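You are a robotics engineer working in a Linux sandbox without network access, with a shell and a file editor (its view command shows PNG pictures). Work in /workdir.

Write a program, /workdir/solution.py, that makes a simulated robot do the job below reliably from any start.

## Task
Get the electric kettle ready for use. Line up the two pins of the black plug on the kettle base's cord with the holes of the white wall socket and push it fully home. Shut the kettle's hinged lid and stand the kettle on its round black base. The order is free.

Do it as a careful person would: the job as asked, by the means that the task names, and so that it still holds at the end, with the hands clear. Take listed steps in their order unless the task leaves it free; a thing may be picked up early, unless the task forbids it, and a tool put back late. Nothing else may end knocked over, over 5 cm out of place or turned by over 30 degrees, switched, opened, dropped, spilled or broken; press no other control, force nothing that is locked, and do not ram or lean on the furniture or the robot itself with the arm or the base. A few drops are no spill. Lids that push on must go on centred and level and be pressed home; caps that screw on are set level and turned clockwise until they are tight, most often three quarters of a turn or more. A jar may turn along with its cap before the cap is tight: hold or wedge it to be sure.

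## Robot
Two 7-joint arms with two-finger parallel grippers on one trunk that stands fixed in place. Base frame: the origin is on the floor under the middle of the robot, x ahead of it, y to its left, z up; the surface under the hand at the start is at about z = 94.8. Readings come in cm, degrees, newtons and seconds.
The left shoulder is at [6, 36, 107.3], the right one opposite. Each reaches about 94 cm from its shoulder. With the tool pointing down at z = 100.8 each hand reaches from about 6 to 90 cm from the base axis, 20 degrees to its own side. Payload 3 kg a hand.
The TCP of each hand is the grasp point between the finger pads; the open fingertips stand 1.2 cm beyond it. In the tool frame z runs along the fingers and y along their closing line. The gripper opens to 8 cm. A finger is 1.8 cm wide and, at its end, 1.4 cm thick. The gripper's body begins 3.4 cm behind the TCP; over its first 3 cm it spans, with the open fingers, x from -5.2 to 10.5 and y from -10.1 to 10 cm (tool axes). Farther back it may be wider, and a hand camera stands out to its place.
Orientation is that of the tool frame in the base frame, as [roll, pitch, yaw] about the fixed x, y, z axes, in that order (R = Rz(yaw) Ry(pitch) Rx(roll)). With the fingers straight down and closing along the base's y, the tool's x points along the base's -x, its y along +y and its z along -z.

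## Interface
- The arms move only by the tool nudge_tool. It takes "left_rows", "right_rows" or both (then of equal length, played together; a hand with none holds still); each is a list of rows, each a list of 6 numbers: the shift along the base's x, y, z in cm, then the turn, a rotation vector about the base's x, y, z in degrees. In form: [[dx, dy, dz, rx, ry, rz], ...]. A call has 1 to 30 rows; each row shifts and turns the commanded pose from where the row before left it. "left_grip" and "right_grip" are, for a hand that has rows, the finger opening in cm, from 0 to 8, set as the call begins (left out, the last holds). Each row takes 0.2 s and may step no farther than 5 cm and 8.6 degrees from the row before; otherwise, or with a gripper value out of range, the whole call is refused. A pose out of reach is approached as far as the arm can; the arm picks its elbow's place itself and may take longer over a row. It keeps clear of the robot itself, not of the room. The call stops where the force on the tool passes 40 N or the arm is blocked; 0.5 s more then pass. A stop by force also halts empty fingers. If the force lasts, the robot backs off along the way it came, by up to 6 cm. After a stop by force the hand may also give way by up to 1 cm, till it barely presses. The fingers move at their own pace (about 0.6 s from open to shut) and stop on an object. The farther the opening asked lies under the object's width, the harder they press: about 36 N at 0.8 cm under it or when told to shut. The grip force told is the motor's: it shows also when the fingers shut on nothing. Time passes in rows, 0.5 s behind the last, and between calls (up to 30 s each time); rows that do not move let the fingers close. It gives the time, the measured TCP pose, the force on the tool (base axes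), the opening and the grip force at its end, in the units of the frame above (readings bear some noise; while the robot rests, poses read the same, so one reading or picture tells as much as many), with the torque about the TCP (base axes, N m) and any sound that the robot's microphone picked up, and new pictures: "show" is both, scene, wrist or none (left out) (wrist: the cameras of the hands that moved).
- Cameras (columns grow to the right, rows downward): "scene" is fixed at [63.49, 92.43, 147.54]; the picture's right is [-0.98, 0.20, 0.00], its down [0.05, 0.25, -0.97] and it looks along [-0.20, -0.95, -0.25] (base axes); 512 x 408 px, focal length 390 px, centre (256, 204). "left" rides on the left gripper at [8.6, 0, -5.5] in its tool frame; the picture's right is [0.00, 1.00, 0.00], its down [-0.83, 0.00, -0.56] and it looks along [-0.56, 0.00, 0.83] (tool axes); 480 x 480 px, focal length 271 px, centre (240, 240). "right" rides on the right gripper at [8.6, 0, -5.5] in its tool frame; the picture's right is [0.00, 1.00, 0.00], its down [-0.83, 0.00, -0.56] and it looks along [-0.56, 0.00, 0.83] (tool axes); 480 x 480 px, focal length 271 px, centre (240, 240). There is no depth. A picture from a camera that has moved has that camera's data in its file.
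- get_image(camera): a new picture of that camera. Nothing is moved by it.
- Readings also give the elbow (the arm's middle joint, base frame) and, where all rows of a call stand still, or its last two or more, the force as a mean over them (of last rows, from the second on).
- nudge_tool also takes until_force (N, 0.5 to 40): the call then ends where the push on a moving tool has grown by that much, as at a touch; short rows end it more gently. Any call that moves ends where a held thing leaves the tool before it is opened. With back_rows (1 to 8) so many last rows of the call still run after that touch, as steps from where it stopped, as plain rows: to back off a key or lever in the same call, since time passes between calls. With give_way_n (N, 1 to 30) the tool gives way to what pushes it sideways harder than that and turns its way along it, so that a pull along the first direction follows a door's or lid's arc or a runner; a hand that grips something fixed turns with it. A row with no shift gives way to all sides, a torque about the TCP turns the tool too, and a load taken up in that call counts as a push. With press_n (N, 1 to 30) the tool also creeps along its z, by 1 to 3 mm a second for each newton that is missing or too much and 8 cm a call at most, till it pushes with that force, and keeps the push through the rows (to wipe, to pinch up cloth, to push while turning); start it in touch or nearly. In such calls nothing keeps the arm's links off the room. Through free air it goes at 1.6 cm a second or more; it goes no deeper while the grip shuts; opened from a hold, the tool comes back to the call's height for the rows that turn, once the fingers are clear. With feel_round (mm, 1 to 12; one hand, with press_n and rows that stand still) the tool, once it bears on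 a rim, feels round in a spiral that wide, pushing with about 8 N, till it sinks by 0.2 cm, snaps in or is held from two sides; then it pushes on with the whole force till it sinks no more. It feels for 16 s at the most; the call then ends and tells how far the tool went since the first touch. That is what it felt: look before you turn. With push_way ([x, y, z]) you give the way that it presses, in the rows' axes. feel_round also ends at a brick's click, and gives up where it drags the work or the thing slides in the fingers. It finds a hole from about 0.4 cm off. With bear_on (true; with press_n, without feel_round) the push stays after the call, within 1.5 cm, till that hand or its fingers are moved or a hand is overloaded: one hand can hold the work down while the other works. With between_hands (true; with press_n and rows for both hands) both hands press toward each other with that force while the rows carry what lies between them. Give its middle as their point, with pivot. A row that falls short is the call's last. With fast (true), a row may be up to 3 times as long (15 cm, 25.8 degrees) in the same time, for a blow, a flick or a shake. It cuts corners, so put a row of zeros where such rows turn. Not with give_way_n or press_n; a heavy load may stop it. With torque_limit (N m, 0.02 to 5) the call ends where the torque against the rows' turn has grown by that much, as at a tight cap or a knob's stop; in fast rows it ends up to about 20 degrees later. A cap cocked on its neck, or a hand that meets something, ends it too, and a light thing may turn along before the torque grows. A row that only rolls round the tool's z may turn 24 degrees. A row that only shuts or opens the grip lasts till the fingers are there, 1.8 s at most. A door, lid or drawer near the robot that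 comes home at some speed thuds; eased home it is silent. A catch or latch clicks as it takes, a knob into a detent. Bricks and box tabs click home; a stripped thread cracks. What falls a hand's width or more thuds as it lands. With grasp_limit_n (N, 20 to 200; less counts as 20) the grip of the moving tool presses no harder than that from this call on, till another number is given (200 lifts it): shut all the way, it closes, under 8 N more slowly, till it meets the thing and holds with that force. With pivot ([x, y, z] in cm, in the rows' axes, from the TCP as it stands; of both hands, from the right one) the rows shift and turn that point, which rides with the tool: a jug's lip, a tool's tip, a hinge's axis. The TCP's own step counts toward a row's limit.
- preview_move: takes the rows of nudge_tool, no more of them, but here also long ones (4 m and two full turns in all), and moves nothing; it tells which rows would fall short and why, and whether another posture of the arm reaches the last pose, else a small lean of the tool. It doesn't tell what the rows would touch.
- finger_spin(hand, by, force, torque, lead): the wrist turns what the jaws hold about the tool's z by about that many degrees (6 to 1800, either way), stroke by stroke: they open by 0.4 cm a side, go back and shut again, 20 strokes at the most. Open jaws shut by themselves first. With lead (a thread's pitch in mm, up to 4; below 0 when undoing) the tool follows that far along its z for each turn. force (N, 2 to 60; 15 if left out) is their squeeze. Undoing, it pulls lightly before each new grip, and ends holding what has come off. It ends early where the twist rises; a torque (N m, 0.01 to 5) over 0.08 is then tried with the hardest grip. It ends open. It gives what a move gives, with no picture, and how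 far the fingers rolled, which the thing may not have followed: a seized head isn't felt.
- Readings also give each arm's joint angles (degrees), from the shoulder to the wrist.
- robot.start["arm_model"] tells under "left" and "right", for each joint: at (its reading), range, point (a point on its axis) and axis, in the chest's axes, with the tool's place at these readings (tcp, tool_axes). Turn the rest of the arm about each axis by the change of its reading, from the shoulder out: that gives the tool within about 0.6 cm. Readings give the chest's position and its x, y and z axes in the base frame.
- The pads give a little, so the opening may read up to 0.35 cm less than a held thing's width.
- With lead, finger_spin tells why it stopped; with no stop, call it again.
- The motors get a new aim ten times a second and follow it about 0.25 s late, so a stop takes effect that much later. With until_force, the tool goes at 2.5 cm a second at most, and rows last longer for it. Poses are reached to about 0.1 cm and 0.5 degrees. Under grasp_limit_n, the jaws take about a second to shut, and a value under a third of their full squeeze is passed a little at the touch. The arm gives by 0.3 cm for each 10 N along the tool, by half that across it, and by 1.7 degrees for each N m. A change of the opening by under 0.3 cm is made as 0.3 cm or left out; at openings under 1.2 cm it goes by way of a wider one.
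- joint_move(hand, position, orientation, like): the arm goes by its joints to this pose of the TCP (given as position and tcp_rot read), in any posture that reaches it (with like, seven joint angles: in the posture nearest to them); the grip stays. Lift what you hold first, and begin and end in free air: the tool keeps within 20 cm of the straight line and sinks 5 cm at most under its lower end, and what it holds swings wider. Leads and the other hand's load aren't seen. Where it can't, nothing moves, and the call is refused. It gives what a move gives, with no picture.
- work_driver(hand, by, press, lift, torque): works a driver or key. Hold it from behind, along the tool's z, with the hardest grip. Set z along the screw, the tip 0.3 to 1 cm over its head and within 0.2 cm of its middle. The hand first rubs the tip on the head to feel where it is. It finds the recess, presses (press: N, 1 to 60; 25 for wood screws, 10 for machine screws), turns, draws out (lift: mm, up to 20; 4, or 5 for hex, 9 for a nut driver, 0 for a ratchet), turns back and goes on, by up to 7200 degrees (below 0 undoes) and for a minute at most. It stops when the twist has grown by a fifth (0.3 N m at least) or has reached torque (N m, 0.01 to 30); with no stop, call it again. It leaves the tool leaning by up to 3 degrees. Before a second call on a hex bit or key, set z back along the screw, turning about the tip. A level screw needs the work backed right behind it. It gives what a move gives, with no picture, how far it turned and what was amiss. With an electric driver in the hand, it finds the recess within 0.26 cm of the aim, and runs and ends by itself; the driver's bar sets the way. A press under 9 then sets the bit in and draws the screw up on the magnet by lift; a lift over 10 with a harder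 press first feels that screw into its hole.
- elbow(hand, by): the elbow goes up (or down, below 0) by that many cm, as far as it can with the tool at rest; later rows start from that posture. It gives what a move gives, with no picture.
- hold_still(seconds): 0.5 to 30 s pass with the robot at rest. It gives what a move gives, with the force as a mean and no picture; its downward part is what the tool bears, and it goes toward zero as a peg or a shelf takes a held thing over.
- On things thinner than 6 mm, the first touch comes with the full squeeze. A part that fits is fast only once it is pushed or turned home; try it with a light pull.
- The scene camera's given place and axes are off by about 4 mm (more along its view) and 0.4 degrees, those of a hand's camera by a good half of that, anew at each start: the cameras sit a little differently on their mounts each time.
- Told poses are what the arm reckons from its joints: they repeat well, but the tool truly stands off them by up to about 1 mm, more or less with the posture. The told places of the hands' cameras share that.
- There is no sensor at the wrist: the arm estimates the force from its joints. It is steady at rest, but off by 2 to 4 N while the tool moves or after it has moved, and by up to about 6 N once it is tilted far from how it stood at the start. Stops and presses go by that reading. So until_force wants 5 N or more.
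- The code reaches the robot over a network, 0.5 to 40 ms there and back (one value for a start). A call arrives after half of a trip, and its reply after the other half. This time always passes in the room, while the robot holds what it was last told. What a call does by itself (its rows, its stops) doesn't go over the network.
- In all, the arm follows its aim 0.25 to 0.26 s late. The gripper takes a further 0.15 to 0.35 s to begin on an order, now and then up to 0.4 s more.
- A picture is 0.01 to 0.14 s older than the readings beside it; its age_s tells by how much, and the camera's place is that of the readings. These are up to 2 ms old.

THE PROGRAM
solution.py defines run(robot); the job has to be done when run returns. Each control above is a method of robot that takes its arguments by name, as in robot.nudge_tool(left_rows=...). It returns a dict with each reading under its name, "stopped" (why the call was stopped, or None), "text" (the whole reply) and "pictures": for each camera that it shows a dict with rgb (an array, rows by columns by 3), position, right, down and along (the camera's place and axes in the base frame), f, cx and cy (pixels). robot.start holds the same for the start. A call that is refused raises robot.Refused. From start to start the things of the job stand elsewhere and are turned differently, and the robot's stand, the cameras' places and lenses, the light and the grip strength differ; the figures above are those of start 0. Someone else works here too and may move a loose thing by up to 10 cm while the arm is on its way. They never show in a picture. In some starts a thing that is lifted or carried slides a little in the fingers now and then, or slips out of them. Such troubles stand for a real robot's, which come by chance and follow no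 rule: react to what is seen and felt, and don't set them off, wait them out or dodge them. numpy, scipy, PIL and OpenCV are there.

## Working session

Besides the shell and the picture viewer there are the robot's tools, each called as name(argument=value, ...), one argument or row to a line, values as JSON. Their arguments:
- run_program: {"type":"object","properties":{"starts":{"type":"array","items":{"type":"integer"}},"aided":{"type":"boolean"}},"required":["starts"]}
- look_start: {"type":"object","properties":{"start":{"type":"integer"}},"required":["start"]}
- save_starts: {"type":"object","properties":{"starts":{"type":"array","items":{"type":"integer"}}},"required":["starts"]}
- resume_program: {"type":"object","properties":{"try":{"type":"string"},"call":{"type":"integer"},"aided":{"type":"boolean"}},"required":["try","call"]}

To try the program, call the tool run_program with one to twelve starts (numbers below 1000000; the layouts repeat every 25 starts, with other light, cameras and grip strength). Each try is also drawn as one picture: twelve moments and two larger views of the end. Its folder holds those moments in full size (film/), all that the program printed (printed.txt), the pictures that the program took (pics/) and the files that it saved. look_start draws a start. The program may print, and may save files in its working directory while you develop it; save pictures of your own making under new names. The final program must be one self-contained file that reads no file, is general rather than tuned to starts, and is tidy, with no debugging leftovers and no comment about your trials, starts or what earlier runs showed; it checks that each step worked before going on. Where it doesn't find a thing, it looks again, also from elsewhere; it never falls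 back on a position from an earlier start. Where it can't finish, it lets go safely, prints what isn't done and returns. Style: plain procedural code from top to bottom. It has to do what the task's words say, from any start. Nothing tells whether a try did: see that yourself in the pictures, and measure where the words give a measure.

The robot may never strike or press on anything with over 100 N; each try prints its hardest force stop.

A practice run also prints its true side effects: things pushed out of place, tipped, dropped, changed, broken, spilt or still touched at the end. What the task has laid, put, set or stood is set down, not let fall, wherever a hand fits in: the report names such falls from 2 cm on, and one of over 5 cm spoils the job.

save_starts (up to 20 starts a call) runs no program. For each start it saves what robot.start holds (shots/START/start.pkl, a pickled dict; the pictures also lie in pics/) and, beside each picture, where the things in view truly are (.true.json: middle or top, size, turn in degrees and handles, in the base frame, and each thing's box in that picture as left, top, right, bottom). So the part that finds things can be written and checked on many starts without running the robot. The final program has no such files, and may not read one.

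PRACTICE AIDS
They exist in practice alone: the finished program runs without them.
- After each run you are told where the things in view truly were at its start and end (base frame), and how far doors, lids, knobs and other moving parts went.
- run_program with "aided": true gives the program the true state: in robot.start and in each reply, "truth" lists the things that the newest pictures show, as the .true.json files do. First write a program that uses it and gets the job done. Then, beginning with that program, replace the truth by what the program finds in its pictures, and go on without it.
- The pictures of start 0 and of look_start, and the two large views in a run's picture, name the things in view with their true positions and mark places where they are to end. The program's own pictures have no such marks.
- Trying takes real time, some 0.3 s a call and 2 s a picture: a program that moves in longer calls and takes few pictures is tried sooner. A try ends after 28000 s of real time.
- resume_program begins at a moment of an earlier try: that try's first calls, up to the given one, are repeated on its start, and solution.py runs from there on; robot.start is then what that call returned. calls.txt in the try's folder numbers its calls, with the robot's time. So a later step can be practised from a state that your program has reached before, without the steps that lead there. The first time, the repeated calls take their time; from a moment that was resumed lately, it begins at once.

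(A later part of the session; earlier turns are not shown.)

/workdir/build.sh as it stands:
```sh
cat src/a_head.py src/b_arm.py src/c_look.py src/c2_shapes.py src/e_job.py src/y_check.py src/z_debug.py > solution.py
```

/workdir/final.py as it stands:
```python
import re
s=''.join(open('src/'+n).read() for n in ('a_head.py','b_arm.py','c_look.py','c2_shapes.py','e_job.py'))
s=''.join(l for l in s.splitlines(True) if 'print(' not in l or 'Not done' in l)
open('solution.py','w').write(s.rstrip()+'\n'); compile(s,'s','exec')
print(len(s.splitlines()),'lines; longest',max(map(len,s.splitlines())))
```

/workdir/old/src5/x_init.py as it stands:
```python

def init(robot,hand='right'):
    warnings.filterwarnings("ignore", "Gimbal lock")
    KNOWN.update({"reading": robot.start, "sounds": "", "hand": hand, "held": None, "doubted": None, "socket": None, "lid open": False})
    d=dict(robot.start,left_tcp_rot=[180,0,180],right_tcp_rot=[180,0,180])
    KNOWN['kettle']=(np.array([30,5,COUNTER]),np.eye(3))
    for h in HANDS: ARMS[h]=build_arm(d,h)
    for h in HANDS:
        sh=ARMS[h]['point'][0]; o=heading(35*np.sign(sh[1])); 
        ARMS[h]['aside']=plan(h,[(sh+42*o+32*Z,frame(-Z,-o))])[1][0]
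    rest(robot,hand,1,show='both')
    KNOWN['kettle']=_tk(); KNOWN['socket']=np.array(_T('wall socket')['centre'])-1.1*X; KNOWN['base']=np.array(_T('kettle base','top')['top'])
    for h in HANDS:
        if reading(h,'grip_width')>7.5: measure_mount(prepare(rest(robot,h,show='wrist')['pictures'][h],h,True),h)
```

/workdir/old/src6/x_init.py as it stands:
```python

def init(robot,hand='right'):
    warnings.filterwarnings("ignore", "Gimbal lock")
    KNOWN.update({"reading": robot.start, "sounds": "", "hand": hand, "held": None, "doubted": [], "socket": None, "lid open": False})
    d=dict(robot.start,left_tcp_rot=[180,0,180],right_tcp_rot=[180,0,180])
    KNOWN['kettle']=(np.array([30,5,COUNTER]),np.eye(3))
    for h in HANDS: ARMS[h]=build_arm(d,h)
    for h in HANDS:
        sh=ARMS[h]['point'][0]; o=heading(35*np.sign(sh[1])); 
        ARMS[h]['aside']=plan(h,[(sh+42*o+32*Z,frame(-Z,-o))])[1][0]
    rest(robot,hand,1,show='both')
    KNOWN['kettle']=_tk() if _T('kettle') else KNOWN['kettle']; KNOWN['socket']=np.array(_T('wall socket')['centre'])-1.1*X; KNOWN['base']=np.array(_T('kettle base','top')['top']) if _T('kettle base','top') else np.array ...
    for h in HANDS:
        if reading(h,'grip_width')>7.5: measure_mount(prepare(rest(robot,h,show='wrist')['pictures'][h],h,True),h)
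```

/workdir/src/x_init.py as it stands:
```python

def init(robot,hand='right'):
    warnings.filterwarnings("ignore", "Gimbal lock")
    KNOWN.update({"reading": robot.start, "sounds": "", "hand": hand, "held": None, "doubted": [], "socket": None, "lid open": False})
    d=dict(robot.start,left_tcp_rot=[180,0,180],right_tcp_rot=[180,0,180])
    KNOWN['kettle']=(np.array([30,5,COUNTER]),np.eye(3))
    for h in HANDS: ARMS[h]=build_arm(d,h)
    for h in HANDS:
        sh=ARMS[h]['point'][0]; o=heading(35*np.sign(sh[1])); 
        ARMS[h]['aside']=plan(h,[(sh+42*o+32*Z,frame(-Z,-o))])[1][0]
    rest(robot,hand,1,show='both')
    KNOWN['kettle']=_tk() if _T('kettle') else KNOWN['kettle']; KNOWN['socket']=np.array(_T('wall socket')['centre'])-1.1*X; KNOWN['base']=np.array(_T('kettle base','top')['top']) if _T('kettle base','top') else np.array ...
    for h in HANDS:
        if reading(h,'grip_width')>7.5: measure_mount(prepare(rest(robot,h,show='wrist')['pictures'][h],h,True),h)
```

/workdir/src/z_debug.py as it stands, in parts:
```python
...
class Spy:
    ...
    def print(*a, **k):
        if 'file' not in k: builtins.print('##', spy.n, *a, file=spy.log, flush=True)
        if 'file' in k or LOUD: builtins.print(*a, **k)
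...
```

```bash
cd /workdir && for s in 1000 1003 1006 1008 1010 1012 1014 1017 1020 1022 1023 1024; do echo "== $s"; ls runs/057_start$s/pics | grep png | sed 's/_right.png/r/;s/_left.png/l/;s/_scene.png/s/' | tr '\n' ' '; echo; done; sed -n 100,165p runs/057_start1024/calls.txt | tr '\n' ';'; echo; cat runs/057_start1024/pics/145_right.json | head -40; cat rs.sh
```

```text
== 1000
000l 000r 000s 006l 010l 016r 019r 025l 036l 040l 047r 049r 052r 055r 057r 061r 067r 069r 072r 075r 077r 080r 084r 086r 090r 110r 112r 115r 117r 132r 135r 137r 139r 142r 144r 147r 151r 155l 159l 163l 191l 195l 200r 204r 207r 213r 216r 219r 222r 225r 229r 232r 235r 238r 242r 245r 248r 251r 252r 259r 261r 263r 269r 271r 273r 276r 278r 281r 
== 1003
000l 000r 000s 008l 012l 017r 020r 025r 036r 038r 043l 047l 053r 056r 059r 061r 066r 069r 072r 074r 077r 081r 084r 087r 091r 111r 113r 116r 118r 135r 137r 140r 142r 144r 146r 151r 154r 159l 162l 169r 175r 178r 181r 184r 188r 191r 194r 197r 200r 204r 207r 210r 213r 214r 221r 224r 227r 229r 232r 234r 
== 1006
000l 000r 000s 007l 011l 016r 020r 025l 037l 041l 046r 050r 054r 056r 059r 063r 067r 070r 072r 075r 077r 080r 082r 085r 089r 114r 116r 119r 121r 135r 137r 140r 143r 145r 147r 152r 155r 160l 163l 166l 178r 180r 183r 186r 189r 194l 197l 203r 208r 211r 215r 218r 221r 224r 227r 231r 234r 237r 240r 243r 247r 249r 255r 259r 261r 263r 265r 267r 
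== 1008
000l 000r 000s 009l 011l 016r 020r 025l 036l 040l 045r 049r 053r 055r 058r 062r 066r 069r 071r 074r 076r 079r 081r 084r 088r 108r 110r 113r 115r 131r 134r 137r 139r 141r 144r 147r 150r 154l 156l 160l 172r 174r 176r 179r 182r 186l 188l 192l 222l 225l 230r 232r 235r 241r 244r 247r 250r 253r 256r 260r 263r 266r 269r 272r 276r 278r 284r 287r 289r 292r 295r 297r 
== 1010
000l 000r 000s 007l 011l 016r 020r 027l 037l 041l 045r 049r 053r 055r 058r 062r 066r 069r 071r 074r 076r 079r 081r 084r 088r 110r 113r 115r 117r 135r 137r 140r 142r 144r 147r 150r 153r 158l 161l 168r 185r 187r 192l 196l 202r 208r 211r 214r 217r 221r 224r 227r 230r 233r 237r 240r 241r 247r 250r 253r 255r 257r 259r 
== 1012
000l 000r 000s 008l 011l 016r 019r 026l 038l 041l 048r 050r 053r 056r 059r 062r 067r 070r 073r 075r 078r 080r 084r 087r 091r 111r 113r 116r 118r 132r 134r 138r 140r 142r 145r 148r 151r 156l 159l 164r 170r 172r 174r 179r 181r 186l 190l 194r 200r 203r 206r 210r 213r 216r 219r 222r 226r 229r 232r 235r 236r 243r 246r 248r 250r 253r 255r 
== 1014
000l 000r 000s 007l 011l 016r 020r 024r 036r 039r 044l 048l 055r 057r 060r 062r 066r 069r 071r 074r 076r 079r 083r 085r 089r 101r 103r 106r 109r 111r 114r 116r 118r 120r 123r 125r 129r 147r 150r 152r 154r 170r 172r 175r 178r 180r 182r 186r 190r 194l 198l 204r 210r 213r 214r 223r 226r 228r 233r 235r 239l 242l 249r 255r 259r 261r 265r 268r 273l 276l 282r 288r 291r 294r 297r 300r 303r 306r 310r 313r 316r 319r 321r 328r 331r 334r 336r 338r 340r 
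== 1017
000l 000r 000s 007l 010l 015r 019r 026l 037l 039l 044r 048r 052r 054r 057r 060r 064r 068r 070r 073r 075r 079r 083r 085r 089r 109r 111r 114r 116r 132r 134r 137r 140r 142r 144r 148r 151r 154l 157l 164r 181r 185r 190l 194l 200r 206r 209r 212r 216r 219r 222r 225r 228r 232r 235r 237r 243r 247r 250r 252r 254r 256r 
== 1020
000l 000r 000s 007l 011l 016r 020r 025l 037l 041l 046r 050r 054r 056r 059r 063r 067r 070r 073r 076r 078r 081r 083r 086r 090r 118r 121r 123r 125r 141r 143r 146r 149r 151r 153r 158r 161r 165l 169l 172l 197l 201l 206r 209r 213r 219r 222r 223r 232r 234r 236r 240r 243r 248l 251l 258r 264r 267r 269r 273r 275r 281l 284l 289r 295r 298r 301r 304r 307r 310r 313r 316r 320r 323r 326r 329r 330r 338r 341r 343r 345r 347r 349r 
== 1022
000l 000r 000s 007l 011l 016r 019r 023r 033r 037r 042l 046l 053r 055r 058r 060r 065r 068r 071r 073r 076r 078r 082r 084r 089r 109r 111r 114r 116r 130r 132r 135r 138r 140r 142r 146r 149r 154l 157l 164r 169r 173r 176r 179r 182r 186r 189r 192r 195r 199r 202r 203r 210r 213r 215r 217r 219r 222r 
== 1023
000l 000r 000s 006l 010l 015r 018r 024l 035l 038l 044r 047r 050r 052r 055r 058r 063r 065r 068r 070r 073r 075r 079r 082r 086r 096r 113r 115r 117r 120r 122r 125r 128r 131r 135r 147r 150r 153r 156r 158r 161r 163r 165r 168r 172r 174r 179r 198r 200r 208r 210r 234r 236r 239r 241r 243r 246r 249r 252r 256l 260l 264r 270r 273r 276r 279r 282r 285r 288r 292r 295r 298r 301r 304r 306r 313r 316r 318r 325r 327r 329r 331r 333r 335r 
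== 1024
000l 000r 000s 007l 010l 015r 018r 025l 035l 038l 043r 046r 049r 051r 054r 058r 062r 066r 068r 071r 074r 078r 081r 083r 090r 116r 118r 125r 127r 134r 136r 143r 145r 175r 177r 179r 182r 184r 186r 190r 194r 198l 201l 204l 231l 233l 238r 240r 243r 249r 252r 255r 258r 261r 264r 268r 271r 274r 277r 280r 282r 289r 292r 294r 296r 298r 301r 
100 181.6 s nudge_tool;101 182.6 s nudge_tool;102 183.5 s nudge_tool;103 188.6 s nudge_tool;104 190.2 s nudge_tool;105 207.3 s nudge_tool;106 208.9 s nudge_tool;107 209.8 s nudge_tool;108 210.7 s nudge_tool;109 211.7 s nudge_tool;110 215.8 s joint_move;111 216.8 s joint_move;112 217.8 s joint_move;113 218.7 s joint_move;114 219.6 s nudge_tool;115 220.5 s nudge_tool;116 221.4 s nudge_tool;117 222.4 s nudge_tool;118 226.7 s nudge_tool;119 229.3 s nudge_tool;120 230.7 s nudge_tool;121 232.0 s nudge_tool;122 233.3 s nudge_tool;123 234.7 s nudge_tool;124 236.0 s nudge_tool;125 237.1 s nudge_tool;126 238.1 s nudge_tool;127 239.4 s nudge_tool;128 240.8 s nudge_tool;129 241.9 s nudge_tool;130 243.0 s nudge_tool;131 244.2 s nudge_tool;132 245.1 s nudge_tool;133 247.2 s nudge_tool;134 248.5 s nudge_tool;135 249.9 s nudge_tool;136 251.2 s nudge_tool;137 252.5 s nudge_tool;138 253.8 s nudge_tool;139 254.8 s nudge_tool;140 256.1 s nudge_tool;141 257.6 s nudge_tool;142 259.7 s joint_move;143 261.6 s joint_move;144 262.6 s nudge_tool;145 264.5 s joint_move;146 265.4 s nudge_tool;147 268.2 s joint_move;148 269.1 s nudge_tool;149 270.7 s joint_move;150 271.6 s nudge_tool;151 273.4 s joint_move;152 274.4 s nudge_tool;153 276.8 s joint_move;154 277.7 s nudge_tool;155 280.6 s joint_move;156 282.8 s joint_move;157 284.2 s joint_move;158 285.9 s nudge_tool;159 287.6 s joint_move;160 289.0 s joint_move;161 289.9 s nudge_tool;162 292.1 s joint_move;163 294.5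 s joint_move;164 297.3 s joint_move;165 299.0 s nudge_tool;
{"position": [89.8, -21.4, 114.82], "right": [0.0057, -1.0, -0.0061], "down": [-0.9644, -0.0038, -0.2645], "along": [0.2644, 0.0074, -0.9644], "f": 271.4, "cx": 240.0, "cy": 240.0, "age_s": 0.121}sh build.sh; cat src/x_init.py >> solution.py; printf '\ndef MAIN(robot):\n    init(robot); %s\n' "$1" >> solution.py
```

```bash
cd /workdir && cat > /tmp/m.py <<'E'
from PIL import Image, ImageDraw
items=[(1014,'089_right'),(1014,'101_right'),(1014,'210_right'),(1014,'213_right'),(1014,'214_right'),(1014,'255_right'),
(1020,'219_right'),(1020,'222_right'),(1020,'223_right'),(1020,'264_right'),(1012,'164_right'),(1012,'170_right'),
(1023,'096_right'),(1023,'135_right'),(1023,'179_right'),(1023,'198_right'),(1024,'116_right'),(1024,'145_right')]
S=280
im=Image.new('RGB',(6*S,3*S))
for i,(s,n) in enumerate(items):
    p=Image.open(f'runs/057_start{s}/pics/{n}.png').convert('RGB').resize((S,S))
    ImageDraw.Draw(p).text((4,4),f'{s} {n}',fill=(255,255,0))
    im.paste(p,((i%6)*S,(i//6)*S))
im.save('/tmp/mont057.png')
E
python /tmp/m.py; cat > solution.py <<'E'
def run(robot):
    print(robot.start["text"][:900])
E
```

```text
(no output)
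```

View /tmp/mont057.png

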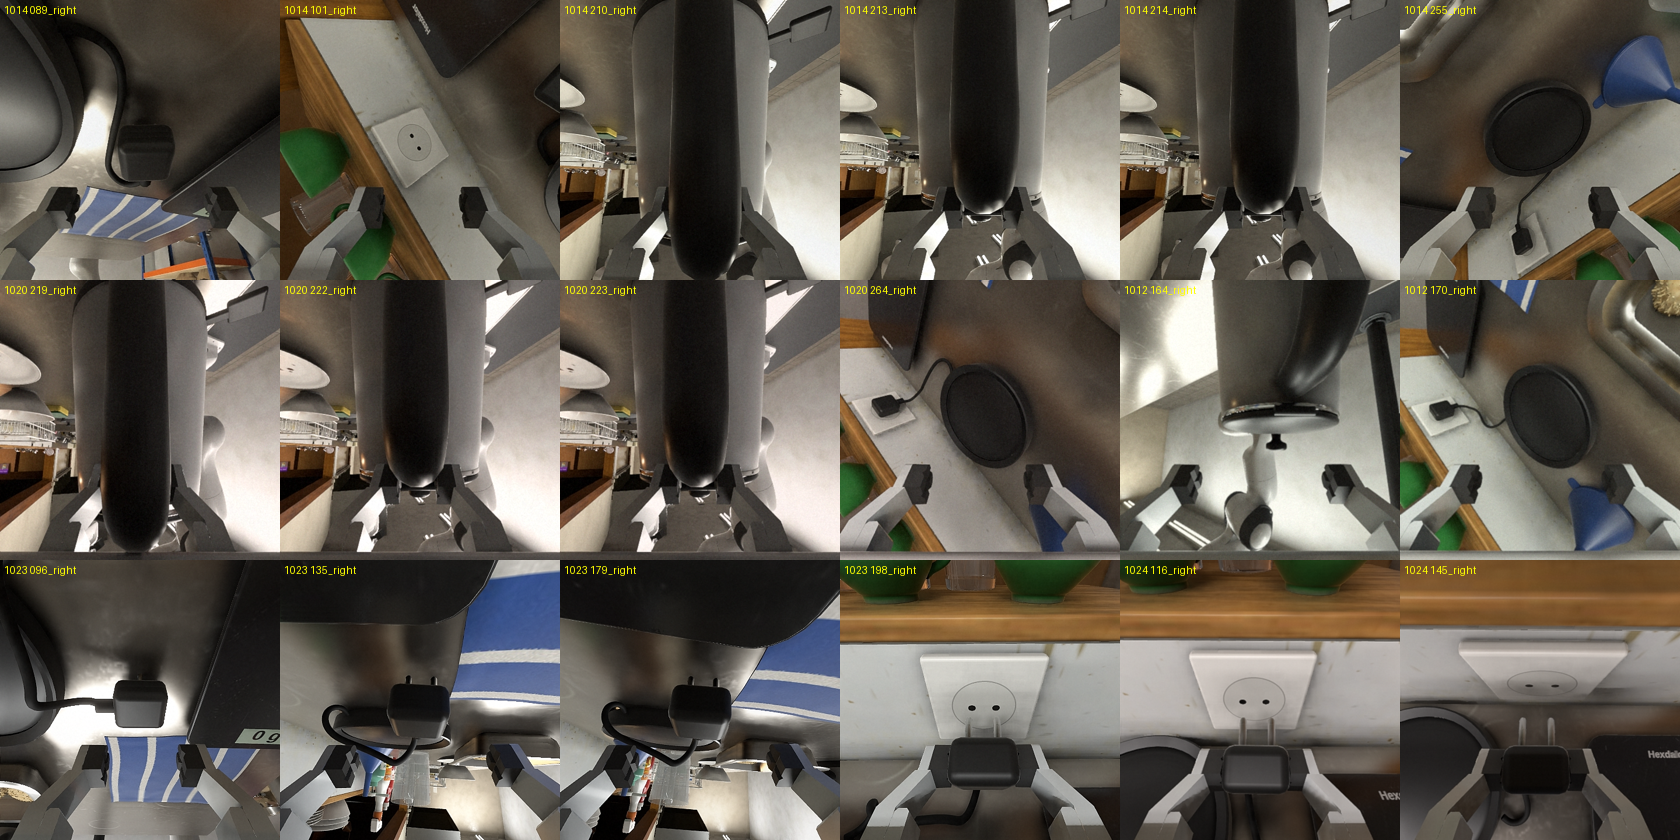

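resume_program(
  try="057_start1024",
  call=119,
)

```text
start 1024: the program ran to its end; ended at 229 s after 0 calls; force stops 0; side effects: kettle base plug is still touched; picture: runs/058_start1024/film.png
truly, at the start (base frame, cm): kettle plug middle [68.3, -0.6, 96.9], turned -18.0 degrees; wall socket middle [95.2, -21.5, 103.6], turned -90.0 degrees; kettle lid middle [31.0, -2.4, 120.4], turned to 81.8 degrees (shut 0.0, open 82.0); kettle middle [32.1, -4.2, 104.6], turned 119.0 degrees; kettle base top [83.7, -4.8, 96.5], turned 94.0 degrees
truly, at the end (base frame, cm): kettle plug middle [92.6, -21.5, 103.7], turned -90.0 degrees; wall socket middle [95.2, -21.5, 103.6], turned -90.0 degrees; kettle lid middle [33.4, -6.7, 114.7], turned to -0.0 degrees (shut 0.0, open 82.0); kettle middle [32.1, -4.2, 104.6], turned 119.0 degrees; kettle base top [86.0, -8.4, 96.5], turned -140.0 degrees; kettle base cord middle [89.1, -20.7, 98.2]; teacup middle [102.0, -27.0, 113.1], turned -40.0 degrees; teacup middle [102.0, -14.5, 113.1], turned -50.0 degrees; kettle base middle [86.0, -8.4, 95.9], turned -140.0 degrees; kitchen scale middle [80.0, -35.0, 95.7], turned -90.0 degrees; tumbler middle [113.0, -20.0, 114.6], turned -90.0 degrees; teacup middle [102.0, -2.0, 113.1], turned -60.0 degrees; tumbler middle [113.0, -10.5, 114.6], turned -90.0 degrees; kitchen scale tare button middle [71.4, -40.5, 96.7], slid to -0.0 (shut 0.0, open 0.2); tumbler middle [113.0, -1.0, 114.6], turned -90.0 degrees; dish cloth middle [58.2, -27.2, 94.9], its own corners [[47.8, -16.3, 95.1], [47.2, -37.0, 94.9], [68.1, -37.7, 94.9], [68.6, -17.0, 94.9]], 100% lying open
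truly, parts that move: kettle lid turns from 0 (shut) to 82 (open) degrees: 81.8 at the start, -0 to 81.8 on the way, -0 at the end; kettle switch turns from 0 (shut) to 14 (open) degrees: 0 at the start, 0 to 0 on the way, 0 at the end; soap pump slides from 0 (shut) to 14 (open) mm: -0 at the start, -0 to -0 on the way, -0 at the end; light switch rocker turns from -7 (shut) to 7 (open) degrees: 7 at the start, 7 to 7 on the way, 7 at the end; kitchen scale tare button slides from 0 (shut) to 2 (open) mm: -0 at the start, -0 to -0 on the way, -0 at the end
clock: 229.3
left_position: [40.48, 60.06, 139.3]
left_tcp_rot: [179.8, 0.1, -145.0]
left_force: [0.8, -0.5, -0.1]
left_torque: [0.2, 0.2, -0.07]
left_grip_width: 8.0
left_grip_force: 0.1
left_joint angles: [6.4, -19.1, -29.9, 86.9, -10.2, 109.4, 9.4]
left_elbow: [2.9, 40.5, 139.5]
right_position: [91.4, -21.6, 104.63]
right_tcp_rot: [-179.5, -49.6, 0.0]
right_force: [1.4, -0.6, -1.4]
right_torque: [0.31, 0.2, 0.29]
right_grip_width: 3.57
right_grip_force: 40.9
right_joint angles: [-11.8, 49.3, 29.9, 70.9, -63.7, 22.6, -130.3]
right_elbow: [34.88, -37.81, 122.5]
right joints allow a turn about the tool's z of: [310.0, -80.0]
chest position: [0.03, 0.0, 107.31]
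chest axes: [[1.0, 0.0, -0.0002], [0.0, 1.0, 0.0], [0.0002, 0.0, 1.0]]
stopped in row 11 (right hand): the force on the tool changed by as much as was asked; the commanded pose now lies on the row's line, as far along as the tool g
```

resume_program(
  try="057_start1024",
  call=139,
)

```text
start 1024: the program ran to its end; ended at 255 s after 0 calls; force stops 1, the hardest at 40 N; side effects: kettle base plug is still touched; picture: runs/059_start1024/film.png
truly, at the start (base frame, cm): kettle plug middle [68.3, -0.6, 96.9], turned -18.0 degrees; wall socket middle [95.2, -21.5, 103.6], turned -90.0 degrees; kettle lid middle [31.0, -2.4, 120.4], turned to 81.8 degrees (shut 0.0, open 82.0); kettle middle [32.1, -4.2, 104.6], turned 119.0 degrees; kettle base top [83.7, -4.8, 96.5], turned 94.0 degrees
truly, at the end (base frame, cm): kettle plug middle [93.7, -21.5, 103.6], turned -90.0 degrees; wall socket middle [95.2, -21.5, 103.6], turned -90.0 degrees; kettle lid middle [33.4, -6.7, 114.7], turned to -0.0 degrees (shut 0.0, open 82.0); kettle middle [32.1, -4.2, 104.6], turned 119.0 degrees; kettle base top [86.0, -8.6, 96.5], turned -135.0 degrees; kettle base cord middle [90.4, -20.7, 98.1]; teacup middle [102.0, -27.0, 113.1], turned -40.0 degrees; teacup middle [102.0, -14.5, 113.1], turned -50.0 degrees; kettle base middle [86.0, -8.6, 96.0], turned -135.0 degrees; kitchen scale middle [80.0, -35.0, 95.7], turned -90.0 degrees; teacup middle [102.0, -2.0, 113.1], turned -60.0 degrees; dish cloth middle [58.2, -27.2, 94.9], its own corners [[47.8, -16.3, 95.1], [47.2, -37.0, 94.9], [68.1, -37.7, 94.9], [68.6, -17.0, 94.9]], 100% lying open; funnel middle [85.0, 13.0, 101.0], turned -90.0 degrees; light switch rocker middle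 [93.4, -47.0, 134.3], turned to 7.0 degrees (shut -7.0, open 7.0); breaded croquette middle [56.3, -3.0, 96.2]; breaded croquette middle [57.3, 2.4, 96.2]
truly, parts that move: kettle lid turns from 0 (shut) to 82 (open) degrees: 81.8 at the start, -0 to 81.8 on the way, -0 at the end; light switch rocker turns from -7 (shut) to 7 (open) degrees: 7 at the start, 7 to 7 on the way, 7 at the end
clock: 254.8
left_position: [40.46, 60.06, 139.3]
left_tcp_rot: [179.8, 0.1, -145.0]
left_force: [0.4, -0.7, 0.7]
left_torque: [0.14, 0.29, 0.03]
left_grip_width: 8.0
left_grip_force: 0.1
left_joint angles: [6.4, -19.1, -29.9, 86.9, -10.2, 109.4, 9.4]
left_elbow: [2.9, 40.5, 139.5]
right_position: [92.51, -21.58, 104.45]
right_tcp_rot: [-179.7, -52.9, -0.2]
right_force: [-0.8, -2.5, 0.0]
right_torque: [0.42, 0.1, 0.25]
right_grip_width: 3.57
right_grip_force: 40.9
right_joint angles: [-9.3, 51.2, 26.4, 67.6, -66.7, 19.8, -126.5]
right_elbow: [35.48, -37.11, 121.4]
right joints allow a turn about the tool's z of: [310.0, -80.0]
chest position: [0.01, 0.0, 107.31]
chest axes: [[1.0, 0.0, 0.0], [0.0, 1.0, 0.0], [0.0, 0.0, 1.0]]
stops so far: 1, the hardest at 40 N
```

```bash
cd /workdir && python final.py && md5sum solution.py old/final_e.py
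```

```text
1364 lines; longest 119
f243b9514076136fdfa620dccfe27467  solution.py
f243b9514076136fdfa620dccfe27467  old/final_e.py
```

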